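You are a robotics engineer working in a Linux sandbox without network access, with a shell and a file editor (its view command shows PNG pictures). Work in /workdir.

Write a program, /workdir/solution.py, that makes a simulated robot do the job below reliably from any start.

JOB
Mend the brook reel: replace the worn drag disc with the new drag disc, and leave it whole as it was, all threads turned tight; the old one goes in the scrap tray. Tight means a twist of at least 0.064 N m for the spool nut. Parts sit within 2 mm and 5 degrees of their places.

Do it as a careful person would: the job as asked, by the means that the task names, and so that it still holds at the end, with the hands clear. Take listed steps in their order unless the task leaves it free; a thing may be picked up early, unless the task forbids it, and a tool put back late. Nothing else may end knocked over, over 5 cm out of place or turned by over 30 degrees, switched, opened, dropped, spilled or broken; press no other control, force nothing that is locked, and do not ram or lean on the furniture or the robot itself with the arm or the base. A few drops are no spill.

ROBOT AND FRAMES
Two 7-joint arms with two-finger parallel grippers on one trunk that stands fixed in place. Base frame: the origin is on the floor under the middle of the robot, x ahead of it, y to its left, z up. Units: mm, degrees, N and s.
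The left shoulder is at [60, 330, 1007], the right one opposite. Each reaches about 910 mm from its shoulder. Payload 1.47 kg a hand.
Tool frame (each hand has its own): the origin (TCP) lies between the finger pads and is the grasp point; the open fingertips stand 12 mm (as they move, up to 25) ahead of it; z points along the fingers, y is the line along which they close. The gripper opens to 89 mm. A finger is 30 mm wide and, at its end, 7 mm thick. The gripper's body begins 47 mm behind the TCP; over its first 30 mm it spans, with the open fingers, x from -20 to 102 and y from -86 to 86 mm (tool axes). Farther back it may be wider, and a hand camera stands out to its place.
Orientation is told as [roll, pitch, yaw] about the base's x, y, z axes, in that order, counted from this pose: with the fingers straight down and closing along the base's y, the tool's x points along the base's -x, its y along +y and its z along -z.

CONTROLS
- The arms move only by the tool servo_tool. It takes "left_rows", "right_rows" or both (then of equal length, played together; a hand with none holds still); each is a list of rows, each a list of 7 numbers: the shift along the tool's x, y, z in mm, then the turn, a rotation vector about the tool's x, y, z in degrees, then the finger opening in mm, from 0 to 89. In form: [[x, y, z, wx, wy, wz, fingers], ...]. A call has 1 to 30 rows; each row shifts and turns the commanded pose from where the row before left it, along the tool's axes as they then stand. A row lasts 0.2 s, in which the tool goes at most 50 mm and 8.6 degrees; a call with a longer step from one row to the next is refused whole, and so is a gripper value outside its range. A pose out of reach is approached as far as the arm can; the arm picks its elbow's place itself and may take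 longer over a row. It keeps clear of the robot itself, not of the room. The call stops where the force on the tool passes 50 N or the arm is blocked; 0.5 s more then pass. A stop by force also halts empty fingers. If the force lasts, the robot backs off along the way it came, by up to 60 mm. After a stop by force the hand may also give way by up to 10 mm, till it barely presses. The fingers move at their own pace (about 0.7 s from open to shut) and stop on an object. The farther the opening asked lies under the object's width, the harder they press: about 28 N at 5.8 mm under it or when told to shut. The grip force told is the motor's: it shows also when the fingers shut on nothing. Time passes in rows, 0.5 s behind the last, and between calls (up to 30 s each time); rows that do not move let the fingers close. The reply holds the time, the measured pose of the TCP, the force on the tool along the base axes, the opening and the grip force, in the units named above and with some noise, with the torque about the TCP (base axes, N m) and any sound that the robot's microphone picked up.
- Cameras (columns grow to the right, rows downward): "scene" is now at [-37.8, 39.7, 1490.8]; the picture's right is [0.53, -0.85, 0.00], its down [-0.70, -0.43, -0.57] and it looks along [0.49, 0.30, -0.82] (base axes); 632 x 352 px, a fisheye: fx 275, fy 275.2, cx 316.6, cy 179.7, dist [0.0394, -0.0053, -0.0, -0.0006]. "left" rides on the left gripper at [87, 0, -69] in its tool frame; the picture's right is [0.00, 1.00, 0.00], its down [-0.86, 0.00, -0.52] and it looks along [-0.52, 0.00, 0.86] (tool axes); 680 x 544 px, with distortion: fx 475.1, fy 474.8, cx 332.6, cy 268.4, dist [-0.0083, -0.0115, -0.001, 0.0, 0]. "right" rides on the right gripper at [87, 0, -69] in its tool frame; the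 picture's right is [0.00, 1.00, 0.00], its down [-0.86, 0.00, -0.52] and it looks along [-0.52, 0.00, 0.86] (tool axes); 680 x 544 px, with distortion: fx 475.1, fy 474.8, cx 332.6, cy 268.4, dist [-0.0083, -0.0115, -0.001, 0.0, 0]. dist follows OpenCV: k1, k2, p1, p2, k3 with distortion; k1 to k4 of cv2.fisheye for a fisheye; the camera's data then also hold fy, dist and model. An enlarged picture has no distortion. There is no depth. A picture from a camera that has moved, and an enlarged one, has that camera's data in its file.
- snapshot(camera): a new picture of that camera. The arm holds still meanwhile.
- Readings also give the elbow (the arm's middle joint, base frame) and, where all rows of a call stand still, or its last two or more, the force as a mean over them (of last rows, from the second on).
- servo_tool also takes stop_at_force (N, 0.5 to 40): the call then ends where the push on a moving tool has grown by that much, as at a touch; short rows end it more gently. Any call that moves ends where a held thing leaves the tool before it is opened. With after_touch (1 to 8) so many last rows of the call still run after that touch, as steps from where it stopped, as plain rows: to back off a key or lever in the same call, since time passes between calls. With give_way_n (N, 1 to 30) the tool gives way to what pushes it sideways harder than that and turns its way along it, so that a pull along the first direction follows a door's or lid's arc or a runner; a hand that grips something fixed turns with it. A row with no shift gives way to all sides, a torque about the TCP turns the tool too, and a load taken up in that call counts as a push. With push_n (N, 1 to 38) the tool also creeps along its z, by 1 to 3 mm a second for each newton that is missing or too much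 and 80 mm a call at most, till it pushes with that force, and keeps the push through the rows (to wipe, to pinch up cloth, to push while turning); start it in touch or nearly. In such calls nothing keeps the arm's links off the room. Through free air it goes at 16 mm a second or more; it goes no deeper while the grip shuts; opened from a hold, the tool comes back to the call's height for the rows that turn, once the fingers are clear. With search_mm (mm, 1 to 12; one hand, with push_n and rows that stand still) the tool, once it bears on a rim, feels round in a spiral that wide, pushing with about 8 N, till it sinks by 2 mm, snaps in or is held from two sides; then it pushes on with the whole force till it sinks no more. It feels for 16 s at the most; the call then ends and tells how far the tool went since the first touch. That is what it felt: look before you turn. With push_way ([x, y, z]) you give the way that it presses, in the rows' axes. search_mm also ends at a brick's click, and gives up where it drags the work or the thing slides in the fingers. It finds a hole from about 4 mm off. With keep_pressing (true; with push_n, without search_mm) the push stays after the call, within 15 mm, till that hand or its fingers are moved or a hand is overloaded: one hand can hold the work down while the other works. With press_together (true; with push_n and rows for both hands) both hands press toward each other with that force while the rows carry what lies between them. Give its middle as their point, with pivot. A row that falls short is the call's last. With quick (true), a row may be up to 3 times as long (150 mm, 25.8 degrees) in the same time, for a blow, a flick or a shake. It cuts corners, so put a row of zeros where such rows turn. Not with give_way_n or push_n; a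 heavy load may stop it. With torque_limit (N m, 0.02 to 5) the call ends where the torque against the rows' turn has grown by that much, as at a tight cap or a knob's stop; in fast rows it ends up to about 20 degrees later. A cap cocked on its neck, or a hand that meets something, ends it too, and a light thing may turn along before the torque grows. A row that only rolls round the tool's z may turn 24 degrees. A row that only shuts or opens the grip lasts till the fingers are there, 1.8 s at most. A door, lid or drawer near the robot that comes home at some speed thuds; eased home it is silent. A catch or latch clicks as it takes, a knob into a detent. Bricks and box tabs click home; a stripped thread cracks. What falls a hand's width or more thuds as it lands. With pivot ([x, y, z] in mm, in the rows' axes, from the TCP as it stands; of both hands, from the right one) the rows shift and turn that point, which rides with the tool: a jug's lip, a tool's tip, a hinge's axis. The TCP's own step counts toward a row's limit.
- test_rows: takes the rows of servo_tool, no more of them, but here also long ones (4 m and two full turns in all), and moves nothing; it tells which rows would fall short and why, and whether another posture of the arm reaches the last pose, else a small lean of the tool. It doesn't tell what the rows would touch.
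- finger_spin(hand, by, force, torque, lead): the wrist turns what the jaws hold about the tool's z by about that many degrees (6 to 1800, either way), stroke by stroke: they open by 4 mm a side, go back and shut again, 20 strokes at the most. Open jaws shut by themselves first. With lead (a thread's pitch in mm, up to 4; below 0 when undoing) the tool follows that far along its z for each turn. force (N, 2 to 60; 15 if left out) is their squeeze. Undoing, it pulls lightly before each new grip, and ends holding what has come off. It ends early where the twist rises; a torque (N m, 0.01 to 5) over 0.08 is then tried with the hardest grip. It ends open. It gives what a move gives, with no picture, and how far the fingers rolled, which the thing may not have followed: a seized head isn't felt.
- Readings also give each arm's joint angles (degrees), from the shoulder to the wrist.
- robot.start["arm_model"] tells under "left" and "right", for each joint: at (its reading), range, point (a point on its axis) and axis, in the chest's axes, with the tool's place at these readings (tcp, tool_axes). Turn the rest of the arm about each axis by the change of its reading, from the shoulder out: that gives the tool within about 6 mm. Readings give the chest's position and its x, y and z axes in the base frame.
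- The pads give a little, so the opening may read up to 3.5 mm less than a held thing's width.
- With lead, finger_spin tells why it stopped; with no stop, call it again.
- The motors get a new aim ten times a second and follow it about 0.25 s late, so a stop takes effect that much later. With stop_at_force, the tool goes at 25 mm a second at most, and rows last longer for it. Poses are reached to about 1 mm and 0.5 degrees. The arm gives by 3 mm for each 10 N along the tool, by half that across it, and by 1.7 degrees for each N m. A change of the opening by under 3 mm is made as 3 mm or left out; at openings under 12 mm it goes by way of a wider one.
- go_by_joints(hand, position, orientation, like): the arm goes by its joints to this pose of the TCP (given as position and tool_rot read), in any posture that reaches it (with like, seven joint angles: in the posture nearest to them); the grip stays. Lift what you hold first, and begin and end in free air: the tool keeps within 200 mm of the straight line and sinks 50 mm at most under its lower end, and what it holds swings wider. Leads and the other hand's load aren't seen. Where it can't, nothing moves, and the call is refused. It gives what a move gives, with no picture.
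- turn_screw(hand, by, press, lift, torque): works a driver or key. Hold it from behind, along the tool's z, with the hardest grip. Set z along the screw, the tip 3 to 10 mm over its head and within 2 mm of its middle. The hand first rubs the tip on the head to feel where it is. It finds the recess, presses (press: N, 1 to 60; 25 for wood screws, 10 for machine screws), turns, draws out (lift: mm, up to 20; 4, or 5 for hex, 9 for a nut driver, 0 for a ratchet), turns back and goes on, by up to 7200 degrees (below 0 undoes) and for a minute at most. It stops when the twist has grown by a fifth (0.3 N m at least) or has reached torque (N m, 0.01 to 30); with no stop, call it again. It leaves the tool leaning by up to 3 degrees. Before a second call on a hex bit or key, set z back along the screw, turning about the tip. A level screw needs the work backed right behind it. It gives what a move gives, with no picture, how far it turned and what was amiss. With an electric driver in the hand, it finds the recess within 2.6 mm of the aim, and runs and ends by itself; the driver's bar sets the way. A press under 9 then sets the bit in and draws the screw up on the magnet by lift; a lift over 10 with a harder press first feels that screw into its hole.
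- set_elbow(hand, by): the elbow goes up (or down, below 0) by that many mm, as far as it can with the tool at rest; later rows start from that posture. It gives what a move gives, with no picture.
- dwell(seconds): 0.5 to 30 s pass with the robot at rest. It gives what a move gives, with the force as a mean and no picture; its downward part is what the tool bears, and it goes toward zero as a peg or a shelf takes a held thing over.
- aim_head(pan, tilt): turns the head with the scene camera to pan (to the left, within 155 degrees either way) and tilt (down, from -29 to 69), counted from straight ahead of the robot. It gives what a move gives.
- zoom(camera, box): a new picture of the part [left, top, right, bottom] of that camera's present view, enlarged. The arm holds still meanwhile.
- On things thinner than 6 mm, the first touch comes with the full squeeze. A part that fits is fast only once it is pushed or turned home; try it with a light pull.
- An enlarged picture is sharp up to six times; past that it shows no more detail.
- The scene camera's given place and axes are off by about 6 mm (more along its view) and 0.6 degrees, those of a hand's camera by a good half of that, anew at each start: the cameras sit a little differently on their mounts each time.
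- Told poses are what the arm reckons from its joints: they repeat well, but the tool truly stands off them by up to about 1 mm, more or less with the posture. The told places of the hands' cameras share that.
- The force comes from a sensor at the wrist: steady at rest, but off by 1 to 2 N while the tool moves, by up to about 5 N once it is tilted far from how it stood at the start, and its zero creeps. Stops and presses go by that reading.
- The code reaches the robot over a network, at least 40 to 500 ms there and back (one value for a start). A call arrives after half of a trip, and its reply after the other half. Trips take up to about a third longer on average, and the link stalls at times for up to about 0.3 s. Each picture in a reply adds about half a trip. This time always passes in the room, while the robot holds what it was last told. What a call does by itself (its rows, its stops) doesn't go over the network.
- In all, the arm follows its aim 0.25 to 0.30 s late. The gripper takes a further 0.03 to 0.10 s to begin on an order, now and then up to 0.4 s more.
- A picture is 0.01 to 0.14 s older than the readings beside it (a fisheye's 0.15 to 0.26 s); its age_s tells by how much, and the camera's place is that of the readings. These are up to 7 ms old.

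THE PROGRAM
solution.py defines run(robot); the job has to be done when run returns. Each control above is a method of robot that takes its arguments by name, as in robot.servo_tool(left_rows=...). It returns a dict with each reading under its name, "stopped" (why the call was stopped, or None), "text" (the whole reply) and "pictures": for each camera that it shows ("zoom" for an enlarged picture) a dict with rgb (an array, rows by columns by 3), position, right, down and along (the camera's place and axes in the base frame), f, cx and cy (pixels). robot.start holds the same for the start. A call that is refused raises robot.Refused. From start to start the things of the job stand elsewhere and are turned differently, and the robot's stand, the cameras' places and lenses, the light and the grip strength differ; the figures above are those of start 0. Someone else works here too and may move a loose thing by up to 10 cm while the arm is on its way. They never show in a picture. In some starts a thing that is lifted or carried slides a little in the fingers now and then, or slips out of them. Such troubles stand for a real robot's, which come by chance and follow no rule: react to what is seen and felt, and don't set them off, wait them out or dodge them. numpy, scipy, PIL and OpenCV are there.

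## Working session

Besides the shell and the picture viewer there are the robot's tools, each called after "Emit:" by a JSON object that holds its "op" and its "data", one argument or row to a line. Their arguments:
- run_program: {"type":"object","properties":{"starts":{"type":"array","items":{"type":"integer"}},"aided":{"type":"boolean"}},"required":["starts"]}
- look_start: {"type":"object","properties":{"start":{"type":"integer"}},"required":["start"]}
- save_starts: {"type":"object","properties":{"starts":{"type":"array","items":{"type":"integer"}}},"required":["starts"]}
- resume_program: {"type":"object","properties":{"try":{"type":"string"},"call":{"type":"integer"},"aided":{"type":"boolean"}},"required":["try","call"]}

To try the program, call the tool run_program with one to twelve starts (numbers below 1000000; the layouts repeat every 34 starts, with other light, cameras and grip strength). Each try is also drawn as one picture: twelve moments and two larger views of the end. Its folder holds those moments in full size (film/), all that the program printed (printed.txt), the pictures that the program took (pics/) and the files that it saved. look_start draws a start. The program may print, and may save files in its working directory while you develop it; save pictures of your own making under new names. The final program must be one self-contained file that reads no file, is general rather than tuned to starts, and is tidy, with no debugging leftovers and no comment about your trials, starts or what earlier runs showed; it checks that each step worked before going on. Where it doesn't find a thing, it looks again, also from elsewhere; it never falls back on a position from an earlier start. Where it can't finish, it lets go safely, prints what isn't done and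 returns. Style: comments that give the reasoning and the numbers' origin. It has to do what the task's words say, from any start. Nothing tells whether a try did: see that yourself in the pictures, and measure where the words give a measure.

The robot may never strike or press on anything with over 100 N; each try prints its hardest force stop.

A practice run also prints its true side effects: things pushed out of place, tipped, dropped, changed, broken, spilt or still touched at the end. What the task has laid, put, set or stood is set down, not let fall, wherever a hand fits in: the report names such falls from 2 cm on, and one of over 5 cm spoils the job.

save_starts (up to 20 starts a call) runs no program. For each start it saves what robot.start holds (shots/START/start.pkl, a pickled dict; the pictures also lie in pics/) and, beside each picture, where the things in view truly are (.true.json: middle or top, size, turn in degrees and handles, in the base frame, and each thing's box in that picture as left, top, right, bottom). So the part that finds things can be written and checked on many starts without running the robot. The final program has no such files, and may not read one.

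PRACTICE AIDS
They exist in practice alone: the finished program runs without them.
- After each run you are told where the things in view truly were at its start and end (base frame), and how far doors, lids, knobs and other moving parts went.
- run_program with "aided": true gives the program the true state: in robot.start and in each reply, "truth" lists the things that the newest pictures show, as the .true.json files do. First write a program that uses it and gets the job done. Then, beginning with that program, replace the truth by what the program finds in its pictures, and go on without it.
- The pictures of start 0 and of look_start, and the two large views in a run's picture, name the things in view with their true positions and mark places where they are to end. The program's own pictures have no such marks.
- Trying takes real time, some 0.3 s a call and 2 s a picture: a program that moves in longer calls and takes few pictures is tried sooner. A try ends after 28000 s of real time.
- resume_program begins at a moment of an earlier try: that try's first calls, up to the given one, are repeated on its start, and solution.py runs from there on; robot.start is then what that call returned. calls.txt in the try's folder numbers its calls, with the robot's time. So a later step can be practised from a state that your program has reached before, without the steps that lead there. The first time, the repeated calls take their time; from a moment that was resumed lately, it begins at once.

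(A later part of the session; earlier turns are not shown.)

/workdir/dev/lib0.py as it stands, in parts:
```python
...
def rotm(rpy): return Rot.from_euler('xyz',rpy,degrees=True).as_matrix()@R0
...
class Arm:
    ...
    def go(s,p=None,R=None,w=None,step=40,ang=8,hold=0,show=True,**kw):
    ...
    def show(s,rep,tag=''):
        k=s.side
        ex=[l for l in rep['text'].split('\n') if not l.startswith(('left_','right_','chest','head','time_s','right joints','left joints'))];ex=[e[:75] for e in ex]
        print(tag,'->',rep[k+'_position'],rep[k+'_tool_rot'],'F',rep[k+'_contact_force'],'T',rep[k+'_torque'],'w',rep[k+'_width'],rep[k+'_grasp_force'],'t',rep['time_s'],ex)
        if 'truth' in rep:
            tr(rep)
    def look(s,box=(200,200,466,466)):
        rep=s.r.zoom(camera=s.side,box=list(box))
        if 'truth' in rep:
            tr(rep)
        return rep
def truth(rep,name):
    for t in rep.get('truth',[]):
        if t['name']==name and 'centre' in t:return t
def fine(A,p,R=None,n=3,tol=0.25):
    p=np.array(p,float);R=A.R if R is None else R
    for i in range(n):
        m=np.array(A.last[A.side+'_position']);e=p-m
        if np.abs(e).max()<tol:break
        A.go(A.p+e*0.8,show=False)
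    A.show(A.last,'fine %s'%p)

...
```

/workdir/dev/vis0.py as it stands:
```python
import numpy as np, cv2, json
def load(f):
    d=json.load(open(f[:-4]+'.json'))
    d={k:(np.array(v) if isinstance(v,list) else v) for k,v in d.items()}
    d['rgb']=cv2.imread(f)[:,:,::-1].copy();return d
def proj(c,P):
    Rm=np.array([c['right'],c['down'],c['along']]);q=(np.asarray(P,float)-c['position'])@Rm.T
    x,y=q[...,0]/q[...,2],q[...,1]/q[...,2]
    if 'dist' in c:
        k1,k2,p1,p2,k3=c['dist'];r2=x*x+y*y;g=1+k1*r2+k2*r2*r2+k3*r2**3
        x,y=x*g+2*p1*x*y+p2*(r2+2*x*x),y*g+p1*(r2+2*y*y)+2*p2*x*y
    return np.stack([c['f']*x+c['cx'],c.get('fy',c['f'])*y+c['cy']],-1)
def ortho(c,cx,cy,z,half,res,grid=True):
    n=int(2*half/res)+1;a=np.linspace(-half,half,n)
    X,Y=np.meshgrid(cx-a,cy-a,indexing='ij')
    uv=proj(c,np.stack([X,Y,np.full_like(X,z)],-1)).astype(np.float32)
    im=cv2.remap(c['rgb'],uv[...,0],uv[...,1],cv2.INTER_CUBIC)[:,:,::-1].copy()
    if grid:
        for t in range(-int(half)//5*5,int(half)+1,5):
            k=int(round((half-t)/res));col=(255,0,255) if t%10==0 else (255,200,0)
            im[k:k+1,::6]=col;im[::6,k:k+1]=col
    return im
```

Emit:
{"op": "resume_program", "data": {
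  "try": "runs/009_start0",
  "call": 185,
  "aided": true
}}

```text
start 0: the program ran to its end; ended at 451 s after 67 calls; force stops 0; side effects: none; picture: runs/010_start0/film.png
truly, at the start (base frame, mm): new drag disc middle [662.0, -185.0, 734.0], turned 69.0 degrees; reel spool middle [710.0, -55.0, 759.0], turned -130.0 degrees; spool nut middle [710.0, -55.0, 775.0], turned -90.0 degrees; scrap tray top [649.0, 141.0, 734.0], turned -73.0 degrees; paste tub middle [610.0, 340.0, 746.0], turned -78.0 degrees; scrap tray middle [649.0, 141.0, 741.0], turned -73.0 degrees; exhaust header middle [616.0, -405.0, 745.0], turned -80.0 degrees; leader packet middle [700.0, 334.0, 744.0], turned -98.0 degrees
truly, at the end (base frame, mm): new drag disc middle [711.0, -55.0, 746.0], turned 55.0 degrees; reel spool middle [711.0, -55.0, 759.0], turned 65.0 degrees; spool nut middle [621.0, -9.0, 739.0], turned -90.0 degrees; worn drag disc middle [640.0, 30.0, 734.0], turned -90.0 degrees; scrap tray top [649.0, 141.0, 734.0], turned -73.0 degrees; reel frame middle [718.0, -55.0, 754.0], turned -91.0 degrees; brook reel leaflet middle [882.0, -2.0, 863.0], turned -90.0 degrees; scrap tray middle [649.0, 141.0, 741.0], turned -73.0 degrees; parachute pack middle [795.0, -390.0, 739.0], turned -75.0 degrees; paste tub middle [610.0, 340.0, 746.0], turned -78.0 degrees; leader packet middle [700.0, 334.0, 744.0], turned -98.0 degrees; nymph case middle [800.0, 338.0, 743.0], turned -84.0 degrees; thin wheel middle [795.0, -477.0, 751.0], turned -90.0 degrees
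.1 0.1 t 385.9 []
       new drag disc 712 -55 746 -156 0; reel spool 712 -55 759 67 0; reel frame 718 -55 754 -91 0
stroke 19 -> [710.0, -54.8, 798.4] [-0.1, 0.0, -89.8] F [0.0, -0.1, 0.1] T [0.01, -0.01, 0.01] w 8.4 0.1 t 391.5 []
       new drag disc 710 -54 746 -98 0; reel spool 710 -55 759 146 0; reel frame 716 -55 754 -91 0
stroke 20 -> [709.6, -55.3, 799.3] [-0.2, 0.3, -89.8] F [-0.1, 0.0, 0.2] T [0.0, -0.02, 0.02] w 8.9 0.1 t 397.0 []
       new drag disc 709 -56 746 -71 0; reel spool 709 -55 759 -113 0; reel frame 716 -56 754 -90 0
stroke 21 -> [709.5, -54.9, 799.3] [-0.1, 0.3, -89.8] F [-0.1, 0.0, 0.3] T [0.0, -0.03, 0.02] w 7.9 0.1 t 402.5 []
       new drag disc 710 -56 746 -14 0; reel spool 710 -56 759 -38 0
stroke 22 -> [709.7, -54.9, 798.9] [-0.2, 0.3, -89.8] F [0.2, 0.0, 0.1] T [0.0, 0.02, 0.01] w 7.9 0.2 t 408.7 []
       new drag disc 712 -55 746 20 0; reel spool 712 -55 759 68 0; reel frame 718 -55 754 -91 0
stroke 23 -> [709.6, -54.8, 798.8] [-0.1, 0.1, -89.8] F [-0.1, 0.0, 0.3] T [0.0, -0.03, 0.02] w 7.9 0.1 t 414.1 []
       new drag disc 710 -54 746 74 0; reel spool 709 -55 759 145 0; reel frame 716 -55 754 -91 0
stroke 24 -> [709.9, -54.7, 799.5] [-0.2, 0.1, -89.8] F [-0.1, 0.0, 0.1] T [0.0, -0.01, 0.02] w 8.4 0.2 t 420.0 []
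       new drag disc 709 -55 746 95 0; reel spool 709 -55 759 -114 0; reel frame 716 -56 754 -90 0
stroke 25 -> [709.9, -55.6, 799.0] [-0.3, 0.1, -90.0] F [0.0, -0.1, 0.1] T [0.03, 0.0, 0.01] w 8.9 0.0 t 425.5 []
       new drag disc 711 -56 746 155 0; reel spool 711 -56 759 -38 0; reel frame 717 -56 754 -90 0
stroke 26 -> [709.5, -55.0, 799.0] [-0.1, 0.3, -89.9] F [-0.1, 0.1, 0.3] T [0.0, 0.0, 0.01] w 9.6 0.1 t 431.0 []
       new drag disc 712 -55 746 -147 0; reel spool 711 -55 759 68 0; reel frame 718 -55 754 -91 0
stroke 27 -> [709.5, -54.6, 799.0] [-0.2, 0.3, -90.1] F [0.0, 0.0, 0.3] T [0.0, 0.01, 0.01] w 9.1 0.1 t 436.9 []
       new drag disc 710 -54 746 -91 0; reel spool 710 -55 759 146 0; reel frame 717 -55 754 -91 0
stroke 28 -> [710.0, -54.9, 798.8] [-0.2, 0.3, -90.0] F [0.0, -0.1, 0.2] T [0.02, 0.01, 0.02] w 8.4 0.0 t 442.7 []
       new drag disc 709 -56 746 -79 0; reel spool 709 -55 759 -114 0; reel frame 716 -56 754 -90 0
stroke 29 -> [709.7, -55.1, 798.9] [-0.2, 0.3, -89.9] F [0.1, 0.0, 0.1] T [0.01, 0.02, 0.01] w 8.4 0.1 t 448.1 []
       new drag disc 710 -56 746 -19 0; reel spool 710 -56 759 -37 0
       new drag disc 711 -55 746 55 0; reel spool 711 -55 759 65 0; reel frame 718 -55 754 -91 0
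```

```bash
cd /workdir; d=$(ls -d runs/* | tail -1); echo $d; tail -1 $d/calls.txt; cut -c1-220 $d/printed.txt | head -22
```

```text
runs/010_start0
252 450.8 s zoom
fine [710.3 -54.5 811. ] -> [709.5, -54.6, 811.1] [0.0, 0.3, 0.2] F [0.0, 0.4, 0.1] T [-0.05, 0.01, 0.01] w 8.4 0.1 t 278.4 []
       new drag disc 711 -55 746 69 0; reel spool 711 -55 759 -130 0; spool nut 621 -9 739 -90 0; worn drag disc 640 30 734 -90 0; reel frame 717 -55 754 -90 0
go [710.3 -54.5 800. ] -> [710.4, -55.3, 800.6] [0.0, 0.3, 0.2] F [0.1, 0.2, -0.1] T [-0.03, 0.02, 0.0] w 8.4 0.0 t 282.0 []
go [710.3 -54.5 799.2] -> [710.3, -55.0, 799.7] [0.0, 0.3, 0.2] F [0.0, 0.0, 0.0] T [0.0, 0.02, 0.01] w 8.4 0.1 t 283.3 []
stroke 0 -> [710.1, -55.3, 799.8] [-0.1, 0.3, -89.8] F [-0.1, 0.2, 0.1] T [-0.04, 0.0, 0.0] w 8.4 0.1 t 286.1 []
stroke 1 -> [710.2, -55.0, 798.7] [-0.4, 0.2, -89.8] F [0.0, 0.0, 0.2] T [0.0, 0.01, 0.01] w 8.9 0.1 t 292.3 []
       new drag disc 710 -56 746 142 0; reel spool 710 -56 759 -37 0; reel frame 717 -56 754 -89 0
stroke 2 -> [709.6, -54.9, 798.8] [-0.1, 0.3, -89.9] F [-0.1, 0.2, 0.1] T [-0.03, -0.01, 0.01] w 9.6 0.0 t 297.7 []
       new drag disc 712 -55 746 -151 0; reel spool 712 -55 759 68 0; reel frame 718 -55 754 -91 0
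stroke 3 -> [710.3, -55.4, 798.5] [-0.1, 0.3, -89.7] F [-0.1, -0.1, 0.0] T [0.01, -0.02, 0.01] w 9.1 0.1 t 303.2 []
       new drag disc 709 -54 746 -95 0; reel spool 709 -55 759 144 0; reel frame 716 -55 754 -91 0
stroke 4 -> [710.0, -55.5, 798.7] [-0.3, 0.3, -89.8] F [0.0, 0.1, 0.1] T [-0.04, 0.0, 0.0] w 10.1 0.1 t 308.7 []
       new drag disc 709 -55 746 -78 0; reel spool 709 -55 759 -115 0; reel frame 716 -55 754 -90 0
stroke 5 -> [709.8, -54.8, 799.3] [-0.2, 0.3, -89.8] F [0.1, -0.1, 0.2] T [0.0, 0.01, 0.01] w 10.1 0.1 t 314.2 []
       new drag disc 711 -56 746 -23 0; reel spool 711 -56 759 -39 0; reel frame 717 -56 754 -90 0
stroke 6 -> [709.7, -55.0, 798.7] [-0.5, 0.1, -89.9] F [-0.1, 0.1, 0.1] T [-0.02, -0.01, 0.01] w 9.6 0.1 t 319.6 []
       new drag disc 712 -55 746 17 0; reel spool 711 -55 759 64 0; reel frame 718 -55 754 -91 0
stroke 7 -> [709.7, -55.3, 798.6] [-0.1, 0.1, -89.9] F [-0.1, 0.2, 0.0] T [-0.02, -0.02, 0.0] w 9.1 0.1 t 325.3 []
       new drag disc 710 -54 746 75 0; reel spool 710 -55 759 143 0; reel frame 717 -55 754 -91 0
stroke 8 -> [710.2, -55.2, 798.7] [-0.2, -0.1, -89.9] F [-0.2, 0.1, 0.2] T [-0.01, -0.02, 0.01] w 7.9 0.0 t 331.2 []
       new drag disc 709 -56 746 88 0; reel spool 709 -56 759 -114 0; reel frame 716 -56 754 -90 0
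stroke 9 -> [710.4, -55.3, 798.8] [-0.2, 0.4, -89.8] F [-0.1, 0.1, 0.1] T [0.0, 0.0, 0.01] w 8.4 0.0 t 336.6 []
```

```bash
cd /workdir; cat > dev/e7.py <<'E'
def run(robot):
    A=Arm(robot,'right');A.w=9
    A.show(robot.start,'start')
    while A.last['right_width']<13:
        A.go([621,-9,815],rotm([0,0,0]),w=28)
        A.go([621,-9,770]);fine(A,[621,-9,764.5])
        A.go(w=5,hold=2)
        A.go([621,-9,812],step=15)
        A.go([710,-55,812],step=20)
    fine(A,[710.5,-55,811])
    A.look()
    A.go(A.p+[0,0,-10],step=0.7,stop_at_force=2);A.look()
    z=[0,0,0,0,0,0]
    A.go(A.p+[0,0,-0.8],hold=2)
    for i in range(30):
        rep=robot.servo_tool(right_rows=[z+[5]]+[[0,0,0,0,0,10,5]]*9+[z+[5]],torque_limit=0.04);A.show(rep,'stroke %d'%i)
        if rep['stopped'] or rep['right_width']<13:break
        dz=max(0,min(0.3,rep['right_position'][2]-804.8))
        rep=robot.servo_tool(right_rows=[z+[24]]+[[0,0,0,0,0,-22.5,24]]*4+[[0,0,dz,0,0,0,24],z+[5]]);
    A.look()
E
cat dev/lib0.py dev/e7.py > solution.py
```

```text
(no output)
```

Emit:
{"op": "resume_program", "data": {
  "try": "runs/009_start0",
  "call": 185,
  "aided": true
}}

```text
start 0: the program ran to its end; ended at 434 s after 63 calls; force stops 0; side effects: fr nut is still touched; picture: runs/011_start0/film.png
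truly, at the start (base frame, mm): new drag disc middle [662.0, -185.0, 734.0], turned 69.0 degrees; reel spool middle [710.0, -55.0, 759.0], turned -130.0 degrees; spool nut middle [710.0, -55.0, 775.0], turned -90.0 degrees; scrap tray top [649.0, 141.0, 734.0], turned -73.0 degrees; paste tub middle [610.0, 340.0, 746.0], turned -78.0 degrees; scrap tray middle [649.0, 141.0, 741.0], turned -73.0 degrees; exhaust header middle [616.0, -405.0, 745.0], turned -80.0 degrees; leader packet middle [700.0, 334.0, 744.0], turned -98.0 degrees
truly, at the end (base frame, mm): reel spool middle [710.0, -55.0, 759.0], turned -131.0 degrees; spool nut middle [710.0, -55.0, 775.0], turned -71.0 degrees; worn drag disc middle [640.0, 30.0, 734.0], turned -90.0 degrees; scrap tray top [649.0, 141.0, 734.0], turned -73.0 degrees; reel frame middle [716.0, -55.0, 754.0], turned -89.0 degrees; brook reel leaflet middle [882.0, -2.0, 863.0], turned -90.0 degrees; scrap tray middle [649.0, 141.0, 741.0], turned -73.0 degrees; parachute pack middle [795.0, -390.0, 739.0], turned -75.0 degrees; paste tub middle [610.0, 340.0, 746.0], turned -78.0 degrees; leader packet middle [700.0, 334.0, 744.0], turned -98.0 degrees; nymph case middle [800.0, 338.0, 743.0], turned -84.0 degrees; thin wheel middle [795.0, -477.0, 751.0], turned -90.0 degrees
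7] [0.3, 0.1, -90.2] F [0.0, -0.1, 0.3] T [0.0, 0.02, 0.01] w 15.6 25.7 t 355.5 []
       spool nut 710 -55 778 0 0
stroke 11 -> [710.2, -55.0, 804.4] [0.2, -0.1, -90.1] F [-0.1, -0.1, 0.2] T [0.0, 0.01, 0.0] w 15.6 25.8 t 360.9 []
       spool nut 710 -55 777 -90 0
stroke 12 -> [709.7, -54.7, 804.3] [0.0, 0.0, -90.2] F [0.4, 0.2, 0.1] T [0.01, 0.03, 0.01] w 15.6 25.6 t 366.4 []
       reel spool 709 -55 759 -132 0; spool nut 709 -55 777 180 0
stroke 13 -> [710.5, -55.0, 804.2] [-0.1, -0.1, -90.0] F [-0.3, -0.8, 0.2] T [-0.04, 0.02, 0.01] w 15.6 25.4 t 371.8 []
       reel spool 710 -54 759 -132 0; spool nut 710 -55 777 90 0; reel frame 717 -55 754 -91 0
stroke 14 -> [710.2, -54.6, 804.5] [0.2, -0.1, -89.9] F [0.1, -0.1, 0.3] T [0.01, -0.05, 0.0] w 15.6 25.5 t 377.6 []
       reel spool 710 -54 759 -133 0; spool nut 710 -55 777 0 0; reel frame 716 -55 754 -91 0
stroke 15 -> [709.9, -55.2, 804.5] [0.0, -0.1, -89.8] F [0.0, -0.5, 0.0] T [0.01, 0.0, 0.0] w 15.6 25.8 t 384.2 []
       spool nut 710 -55 777 -90 0
stroke 16 -> [709.9, -54.8, 804.6] [0.3, 0.1, -90.1] F [0.0, 0.2, 0.0] T [0.03, 0.01, 0.01] w 15.6 25.7 t 389.7 []
       reel spool 710 -55 759 -133 0; spool nut 710 -55 776 -180 0
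stroke 17 -> [709.9, -54.8, 804.6] [0.2, 0.1, -90.1] F [0.1, 0.0, 0.2] T [0.02, -0.01, 0.03] w 15.6 25.6 t 396.4 []
       spool nut 710 -55 776 91 0
stroke 18 -> [709.9, -54.8, 804.3] [0.1, 0.1, -90.0] F [0.2, 0.0, 0.3] T [-0.03, -0.01, 0.01] w 15.6 25.4 t 402.2 []
       spool nut 710 -55 776 1 0
stroke 19 -> [709.9, -54.6, 804.6] [-0.1, 0.0, -90.2] F [-0.3, 0.4, 0.1] T [-0.03, -0.04, 0.03] w 15.6 25.9 t 408.8 []
       spool nut 710 -55 776 -89 0
stroke 20 -> [709.8, -55.3, 804.7] [-0.1, 0.0, -90.1] F [-0.3, -0.4, 0.1] T [0.0, -0.01, 0.01] w 15.6 25.5 t 414.7 []
       reel spool 710 -54 759 -133 0; spool nut 710 -55 776 -178 0
stroke 21 -> [709.8, -54.6, 804.2] [0.2, 0.1, -90.1] F [0.0, -0.2, 0.1] T [-0.02, -0.04, 0.02] w 15.6 25.7 t 421.0 []
       reel spool 709 -55 759 -133 0; spool nut 710 -55 776 92 0
stroke 22 -> [709.7, -55.4, 804.4] [0.2, -0.1, -90.1] F [0.0, -0.5, 0.1] T [0.01, -0.05, 0.0] w 15.6 25.1 t 427.6 []
       reel spool 710 -54 759 -133 0; spool nut 710 -54 775 1 0
stroke 23 -> [710.1, -55.9, 804.5] [0.1, -0.1, -72.3] F [0.0, -1.4, 0.5] T [0.0, -0.04, -0.02] w 15.6 25.8 t 433.7 ['stopped in row 10 (right hand): the torque grew by the amount asked; the co']
       reel spool 710 -55 759 -131 0; spool nut 710 -55 775 -71 0; reel frame 716 -55 754 -89 0
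```

```bash
cd /workdir; d=$(ls -d runs/* | tail -1); echo $d; tail -1 $d/calls.txt; cut -c1-180 $d/printed.txt | head -28
```

```text
runs/011_start0
248 433.8 s zoom
start -> [710.8, -55.3, 828.0] [0.0, 0.3, 0.2] F [-0.4, 0.2, 0.2] T [-0.03, -0.05, 0.01] w 8.4 0.1 t 275.3 ['2.04 times; it has an f, cx and cy of its own']
       reel spool 711 -55 759 -130 0; spool nut 621 -9 739 -90 0; worn drag disc 640 30 734 -90 0; reel frame 717 -55 754 -90 0
go [621.  -9. 815.] -> [621.2, -9.2, 815.8] [0.1, 0.0, 0.2] F [0.0, 0.3, 0.3] T [-0.03, -0.01, 0.01] w 28.3 0.0 t 276.8 []
go [621.  -9. 770.] -> [620.8, -8.3, 771.0] [0.1, 0.1, 0.2] F [-0.1, 0.2, 0.2] T [-0.02, 0.0, 0.01] w 28.3 0.1 t 278.5 []
fine [621.   -9.  764.5] -> [621.3, -8.4, 764.4] [0.1, 0.1, 0.2] F [0.0, 0.1, 0.0] T [-0.02, 0.0, 0.01] w 28.3 0.1 t 281.0 []
go [621.5  -9.1 763.4] -> [621.2, -8.5, 764.4] [0.1, 0.1, 0.2] F [-0.1, 0.0, 0.1] T [0.0, -0.02, 0.01] w 15.6 27.5 t 282.4 []
       spool nut 621 -8 739 -90 0
go [621.  -9. 812.] -> [620.4, -8.4, 812.7] [0.1, 0.1, 0.2] F [-0.2, 0.1, -0.1] T [-0.02, -0.01, 0.01] w 15.6 27.3 t 283.8 []
       spool nut 620 -8 787 -90 0
go [710. -55. 812.] -> [708.8, -54.6, 813.1] [0.1, 0.1, 0.2] F [0.0, 0.5, 0.2] T [-0.04, 0.01, 0.0] w 15.6 27.3 t 285.5 []
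       spool nut 708 -54 788 -90 0
fine [710.5 -55.  811. ] -> [709.5, -54.8, 811.3] [0.1, 0.1, 0.2] F [0.1, 0.0, -0.1] T [0.01, 0.03, 0.0] w 15.6 27.2 t 287.9 []
       spool nut 709 -55 786 -90 0
go [710.5 -54.8 800.2] -> [710.1, -55.0, 806.8] [0.0, 0.1, 0.2] F [0.5, 0.0, 0.3] T [-0.03, 0.01, 0.01] w 15.6 27.4 t 290.5 ['stopped in row 10 (right hand): the force on the tool 
       reel spool 710 -55 759 -130 0; spool nut 710 -55 782 -90 0
go [710.1 -55.  806. ] -> [710.3, -55.0, 806.5] [0.0, 0.0, 0.2] F [0.4, -0.2, 1.5] T [-0.03, -0.01, 0.01] w 15.6 27.3 t 291.8 []
       spool nut 710 -55 781 -90 0
stroke 0 -> [710.0, -55.1, 806.3] [0.1, 0.2, -89.9] F [0.0, 0.0, -1.3] T [0.02, 0.02, 0.0] w 15.6 27.6 t 295.3 []
       reel spool 710 -55 761 -132 0; spool nut 710 -54 781 180 0; reel frame 716 -55 756 -91 0
stroke 1 -> [710.3, -54.9, 805.8] [0.3, 0.0, -89.8] F [-0.4, 0.0, 0.3] T [-0.01, -0.03, 0.01] w 15.6 26.3 t 301.2 []
       reel spool 710 -55 759 -132 0; spool nut 710 -55 779 90 0; reel frame 716 -55 754 -91 0
stroke 2 -> [709.9, -54.4, 805.9] [0.2, 0.0, -89.9] F [0.0, 0.4, 0.2] T [-0.07, 0.0, 0.01] w 15.6 25.5 t 306.7 []
       spool nut 710 -55 779 0 0
stroke 3 -> [710.0, -55.1, 804.9] [0.1, 0.0, -90.1] F [-0.2, 0.0, 0.2] T [-0.01, -0.02, 0.02] w 15.6 25.1 t 313.4 []
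       reel spool 710 -54 759 -132 0; spool nut 710 -55 779 -90 1
stroke 4 -> [710.0, -55.1, 805.4] [0.1, -0.2, -90.1] F [-0.4, -0.2, 0.1] T [0.01, -0.01, 0.01] w 15.6 25.8 t 319.3 []
       spool nut 710 -55 778 180 0
stroke 5 -> [709.7, -55.2, 804.9] [0.2, -0.1, -90.0] F [-0.3, -0.3, -0.1] T [-0.01, -0.03, -0.01] w 15.6 25.5 t 324.8 []
```

```bash
cd /workdir; cat > dev/e8.py <<'E'
def run(robot):
    A=Arm(robot,'right');A.w=5
    A.show(robot.start,'start')
    z=[0,0,0,0,0,0]
    for i in range(30):
        rep=robot.servo_tool(right_rows=[[0,0,0,0,0,3,5]])
        T=[robot.snapshot(camera='right')['right_torque'][2] if 0 else robot.dwell(seconds=0.5)['right_torque'][2] for k in range(3)]
        ex=[l for l in rep['text'].split('\n') if not l.startswith(('left_','right_','chest','head','time_s','right joints'))]
        print(rep['right_tool_rot'][2],rep['right_torque'][2],T,[truth(rep,n)['yaw'] for n in ('spool nut','reel spool','reel frame')],ex)
E
cat dev/lib0.py dev/e8.py > solution.py
```

```text
(no output)
```

Emit:
{"op": "resume_program", "data": {
  "try": "runs/011_start0",
  "call": 248,
  "aided": true
}}

```text
start 0: the program ran to its end; ended at 554 s after 120 calls; force stops 0; side effects: fr nut is still touched; picture: runs/012_start0/film.png
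truly, at the start (base frame, mm): new drag disc middle [662.0, -185.0, 734.0], turned 69.0 degrees; reel spool middle [710.0, -55.0, 759.0], turned -130.0 degrees; spool nut middle [710.0, -55.0, 775.0], turned -90.0 degrees; scrap tray top [649.0, 141.0, 734.0], turned -73.0 degrees; paste tub middle [610.0, 340.0, 746.0], turned -78.0 degrees; scrap tray middle [649.0, 141.0, 741.0], turned -73.0 degrees; exhaust header middle [616.0, -405.0, 745.0], turned -80.0 degrees; leader packet middle [700.0, 334.0, 744.0], turned -98.0 degrees
truly, at the end (base frame, mm): reel spool middle [710.0, -54.0, 759.0], turned -133.0 degrees; spool nut middle [710.0, -55.0, 775.0], turned -92.0 degrees; worn drag disc middle [640.0, 30.0, 734.0], turned -90.0 degrees; scrap tray top [649.0, 141.0, 734.0], turned -73.0 degrees; reel frame middle [716.0, -55.0, 754.0], turned -92.0 degrees; brook reel leaflet middle [882.0, -2.0, 863.0], turned -90.0 degrees; scrap tray middle [649.0, 141.0, 741.0], turned -73.0 degrees; parachute pack middle [795.0, -390.0, 739.0], turned -75.0 degrees; paste tub middle [610.0, 340.0, 746.0], turned -78.0 degrees; leader packet middle [700.0, 334.0, 744.0], turned -98.0 degrees; nymph case middle [800.0, 338.0, 743.0], turned -84.0 degrees; thin wheel middle [795.0, -477.0, 751.0], turned -90.0 degrees
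start -> [710.3, -55.5, 804.0] [0.2, -0.2, -70.4] F [0.2, -1.3, 0.2] T [-0.02, -0.04, -0.04] w 15.6 26.0 t 433.7 ['2.04 times; it has an f, cx and cy of its own']
       reel spool 710 -55 759 -131 0; spool nut 710 -55 775 -70 0; worn drag disc 640 30 734 -90 0; reel frame 716 -55 754 -89 0
-72.9 0.07 [0.07, 0.07, 0.07] [-73.0, -133.0, -92.0] []
-76.4 0.08 [0.07, 0.07, 0.06] [-76.0, -133.0, -92.0] []
-79.1 0.11 [0.1, 0.1, 0.1] [-79.0, -133.0, -92.0] []
-82.0 0.12 [0.11, 0.11, 0.1] [-82.0, -133.0, -92.0] []
-85.1 0.12 [0.11, 0.11, 0.11] [-85.0, -133.0, -92.0] []
-87.9 0.14 [0.14, 0.13, 0.13] [-88.0, -133.0, -92.0] []
-91.2 0.12 [0.11, 0.11, 0.1] [-91.0, -133.0, -92.0] []
-93.8 0.16 [0.16, 0.15, 0.15] [-92.0, -133.0, -92.0] []
-97.1 0.17 [0.16, 0.15, 0.15] [-92.0, -133.0, -92.0] []
-100.1 0.16 [0.14, 0.14, 0.14] [-92.0, -133.0, -92.0] []
-102.9 0.14 [0.13, 0.13, 0.13] [-92.0, -133.0, -92.0] []
-106.1 0.12 [0.1, 0.09, 0.09] [-92.0, -133.0, -92.0] []
-109.2 0.09 [0.08, 0.06, 0.05] [-92.0, -133.0, -92.0] []
-112.2 0.12 [0.12, 0.11, 0.1] [-92.0, -133.0, -92.0] []
-114.9 0.15 [0.15, 0.14, 0.14] [-92.0, -133.0, -92.0] []
-118.0 0.16 [0.16, 0.15, 0.14] [-92.0, -133.0, -92.0] []
-121.0 0.18 [0.16, 0.16, 0.15] [-92.0, -133.0, -92.0] []
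-124.2 0.15 [0.14, 0.13, 0.13] [-92.0, -133.0, -92.0] []
-127.0 0.13 [0.12, 0.11, 0.1] [-92.0, -133.0, -92.0] []
-130.3 0.12 [0.11, 0.1, 0.09] [-92.0, -133.0, -92.0] []
-133.1 0.13 [0.11, 0.11, 0.1] [-92.0, -133.0, -92.0] []
-135.9 0.13 [0.13, 0.12, 0.12] [-92.0, -133.0, -92.0] []
-138.9 0.15 [0.15, 0.14, 0.14] [-92.0, -133.0, -92.0] []
-141.8 0.17 [0.17, 0.16, 0.15] [-92.0, -133.0, -92.0] []
-145.0 0.16 [0.15, 0.15, 0.13] [-92.0, -133.0, -92.0] []
-147.9 0.13 [0.12, 0.11, 0.11] [-92.0, -133.0, -92.0] []
-151.3 0.11 [0.1, 0.09, 0.09] [-92.0, -133.0, -92.0] []
-154.2 0.08 [0.08, 0.08, 0.08] [-92.0, -133.0, -92.0] []
-157.2 0.12 [0.11, 0.11, 0.1] [-92.0, -133.0, -92.0] []
-159.9 0.14 [0.14, 0.14, 0.13] [-92.0, -133.0, -92.0] []
```

```bash
cd /workdir; d=$(ls -d runs/* | tail -1); echo $d;  cut -c1-180 $d/printed.txt | head -12
```

```text
runs/012_start0
start -> [710.3, -55.5, 804.0] [0.2, -0.2, -70.4] F [0.2, -1.3, 0.2] T [-0.02, -0.04, -0.04] w 15.6 26.0 t 433.7 ['2.04 times; it has an f, cx and cy of its own']
       reel spool 710 -55 759 -131 0; spool nut 710 -55 775 -70 0; worn drag disc 640 30 734 -90 0; reel frame 716 -55 754 -89 0
-72.9 0.07 [0.07, 0.07, 0.07] [-73.0, -133.0, -92.0] []
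-76.4 0.08 [0.07, 0.07, 0.06] [-76.0, -133.0, -92.0] []
-79.1 0.11 [0.1, 0.1, 0.1] [-79.0, -133.0, -92.0] []
-82.0 0.12 [0.11, 0.11, 0.1] [-82.0, -133.0, -92.0] []
-85.1 0.12 [0.11, 0.11, 0.11] [-85.0, -133.0, -92.0] []
-87.9 0.14 [0.14, 0.13, 0.13] [-88.0, -133.0, -92.0] []
-91.2 0.12 [0.11, 0.11, 0.1] [-91.0, -133.0, -92.0] []
-93.8 0.16 [0.16, 0.15, 0.15] [-92.0, -133.0, -92.0] []
-97.1 0.17 [0.16, 0.15, 0.15] [-92.0, -133.0, -92.0] []
-100.1 0.16 [0.14, 0.14, 0.14] [-92.0, -133.0, -92.0] []
```

```bash
cd /workdir; cat > dev/geo1.py <<'E'
import sys;sys.path.insert(0,'dev')
from vis0 import *
from scipy.optimize import least_squares
from scipy.spatial.transform import Rotation as Rot
from scipy.ndimage import gaussian_filter1d
def cam(c,m):
    R=np.array([c['right'],c['down'],c['along']]).T
    R2=R@Rot.from_rotvec(np.radians(m[3:])).as_matrix()
    d=dict(c);d['position']=c['position']+R@m[:3];d['right'],d['down'],d['along']=R2.T;return d,R2
def rings(g):
    Ro,ro,Ri,ri,ph=g
    a=np.radians(np.arange(1,12)*30);b=np.radians(ph+np.arange(10)*36)
    return np.array([[Ro*np.cos(t),Ro*np.sin(t),ro] for t in a]+[[Ri*np.cos(t),Ri*np.sin(t),ri] for t in b])
def trace(c,m,p,g,reach):
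    d,R=cam(c,m);rg=rings(g);th=np.linspace(0,2*np.pi,20,endpoint=False);off=np.arange(-reach-0.4,reach+0.4,0.04)
    Rp=Rot.from_euler('z',p[3],degrees=True).as_matrix()
    F=np.sqrt(c['rgb'][...,0].astype(np.float32));rays=[];idx=[]
    for j,(x,y,r) in enumerate(rg):
        P=np.stack([x+np.cos(th)[:,None]*(r+off),y+np.sin(th)[:,None]*(r+off),0*th[:,None]*off],-1)@Rp.T+p[:3]
        uv=proj(d,P).astype(np.float32);pr=cv2.remap(F,uv[...,0],uv[...,1],cv2.INTER_LINEAR)**2
        gr=gaussian_filter1d(pr,3,axis=1,order=1)[:,10:-10];k=gr.argmax(1)
        for i in range(len(th)):
            if gr[i,k[i]]>1:rays.append((P[i,k[i]+10]-d['position'])@R);idx.append(j)
    return np.array(rays),np.array(idx)
def res(c,m,p,g,rays,idx):
    d,R=cam(c,m);v=rays@R.T;P=d['position']+v*((p[2]-d['position'][2])/v[:,2])[:,None]
    Rp=Rot.from_euler('z',p[3],degrees=True).as_matrix();q=(P-p[:3])@Rp;rg=rings(g)[idx]
    return np.hypot(q[:,0]-rg[:,0],q[:,1]-rg[:,1])-rg[:,2]
d='runs/003_start0/pics/';C=[load(d+f+'.png') for f in('007_right','008_zoom','010_right','014_right','016_right','004_right')]
m=np.array([0,0,0,0,0,0.]);g=np.array([23.5,3.1,14.5,2.35,0.]);p=np.array([710,-55,766,-130.])
# start: camera shift by brute force on darkness of the dots
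def dark(x):
    s=0
    for c in C[:4]:
        dd,R=cam(c,np.r_[x[:3],0,0,0]);rg=rings([23.5,3.1,14.5,2.35,x[3]]);Rp=Rot.from_euler('z',-130,degrees=True).as_matrix()
        uv=proj(dd,np.c_[rg[:,:2],0*rg[:,0]]@Rp.T+p[:3]).astype(np.float32)
        s+=cv2.remap(c.setdefault('b',cv2.GaussianBlur(c['rgb'][...,0].astype(np.float32),(0,0),c['f']/150)),uv[None,:,0],uv[None,:,1],1).mean()
    return s
import itertools
best=min(itertools.product(range(-5,6,2),range(-5,6,2),range(-6,7,3),range(0,36,6)),key=lambda x:dark(np.array(x,float)));print(best)
m[:3]=best[:3];g[4]=best[3]
for reach in(2,1.5,0.8,0.4):
    T=[trace(c,m,p,g,reach) for c in C]
    f=lambda x:np.concatenate([res(c,x[:6],x[6:10],x[10:],*t) for c,t in zip(C,T)])
    r=least_squares(f,np.r_[m,p,g],loss='cauchy',f_scale=0.15);m,p,g=r.x[:6],r.x[6:10],r.x[10:]
    print(np.round(m,2),np.round(p,2),np.round(g,3),[round(float(np.median(abs(res(c,m,p,g,*t)))),3) for c,t in zip(C,T)])
E
python3 dev/geo1.py
```

```text
(3, 1, 6, 0)
[0.99 2.53 6.5  0.   0.24 0.12] [ 710.63  -56.37  766.76 -130.03] [23.329  3.114 14.421  2.34  -0.035] [0.07, 0.054, 0.095, 0.243, 0.109, 0.128]
[ 1.06  2.33  6.19 -0.03  0.24  0.13] [ 710.56  -56.3   766.65 -130.03] [23.383  3.12  14.449  2.336 -0.034] [0.064, 0.06, 0.086, 0.297, 0.096, 0.095]
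[ 1.04  2.35  6.22 -0.03  0.25  0.12] [ 710.57  -56.3   766.67 -130.03] [23.382  3.12  14.447  2.335 -0.036] [0.075, 0.048, 0.083, 0.287, 0.096, 0.101]
[ 1.08  2.37  6.22 -0.03  0.23  0.14] [ 710.58  -56.3   766.68 -130.05] [23.379  3.12  14.447  2.335 -0.024] [0.072, 0.047, 0.082, 0.277, 0.102, 0.095]
```

```bash
cd /workdir; cat > dev/e9.py <<'E'
def zoom_at(A,P,half):
    rep=A.last;k=A.side;R=rotm(rep[k+'_tool_rot']);p=np.array(rep[k+'_position'])
    q=R.T@(np.array(P)-p)-[87,0,-69];q=np.array([[0,1,0],[-.856,0,-.517],[-.517,0,.856]])@q
    u,v,h=332+475*q[0]/q[2],268+475*q[1]/q[2],475*half/q[2]
    box=[max(0,u-h*1.1),max(0,v-h*.88),min(679,u+h*1.1),min(543,v+h*.88)]
    return A.r.zoom(camera=k,box=[int(b) for b in box])
def run(robot):
    arms={s:Arm(robot,s) for s in('left','right')};sg={'left':1,'right':-1}
    T={}
    def note(rep):
        for t in rep['truth']:
            if 'centre' in t and 'size' in t:T[t['name']]=t
    note(robot.start)
    for s,A in arms.items(): A.go([450,300*sg[s],1000],rotm([0,0,0]),show=False)
    for s,A in arms.items():
        A.go([600,150*sg[s],940],show=False);note(robot.snapshot(camera=s))
    c=np.array(T['spool nut']['centre'])+[0,0,-9];s='left' if c[1]>0 else 'right';A=arms[s];o='left' if s=='right' else 'right'
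    arms[o].go([450,300*sg[o],1000],show=False)
    A.go(c+[0,0,90],show=False)
    for d,yaw in(([0,0,85],0),([0,0,48],0),([0,0,48],45),([0,0,48],90),([0,0,85],90),([-35,0,60],0),([0,-30,60],0),([0,30,60],0)):
        A.go(c+d,rotm([0,0,yaw*sg[s]]),hold=1,show=False);note(zoom_at(A,c,42))
    A.go(c+[0,0,55],w=14,show=False);A.go(c+[0,0,49],w=7,hold=2,show=False);rep=A.go(c+[0,0,38],step=1,stop_at_force=2,show=False)
    out=dict(side=s,touch=rep[s+'_position'],w=rep[s+'_width'],J=rep[s+'_joint angles'])
    A.go(c+[0,0,90],w=89,show=False)
    d=np.array(T['new drag disc']['centre'])+[0,0,4]
    if d[1]*sg[s]<0:
        A.go([450,300*sg[s],1000],show=False);A=arms[o]
    A.go([min(d[0],680),d[1],860],show=False);note(robot.snapshot(camera=A.side));zoom_at(A,d,25)
    out['T']=T;json.dump(out,open('data.json','w'))
    print({k:v for k,v in out.items() if k!='T'},T['brook reel leaflet']['centre'],T['brook reel leaflet']['yaw'])
E
cat dev/lib0.py dev/e9.py > solution.py
```

```text
(no output)
```

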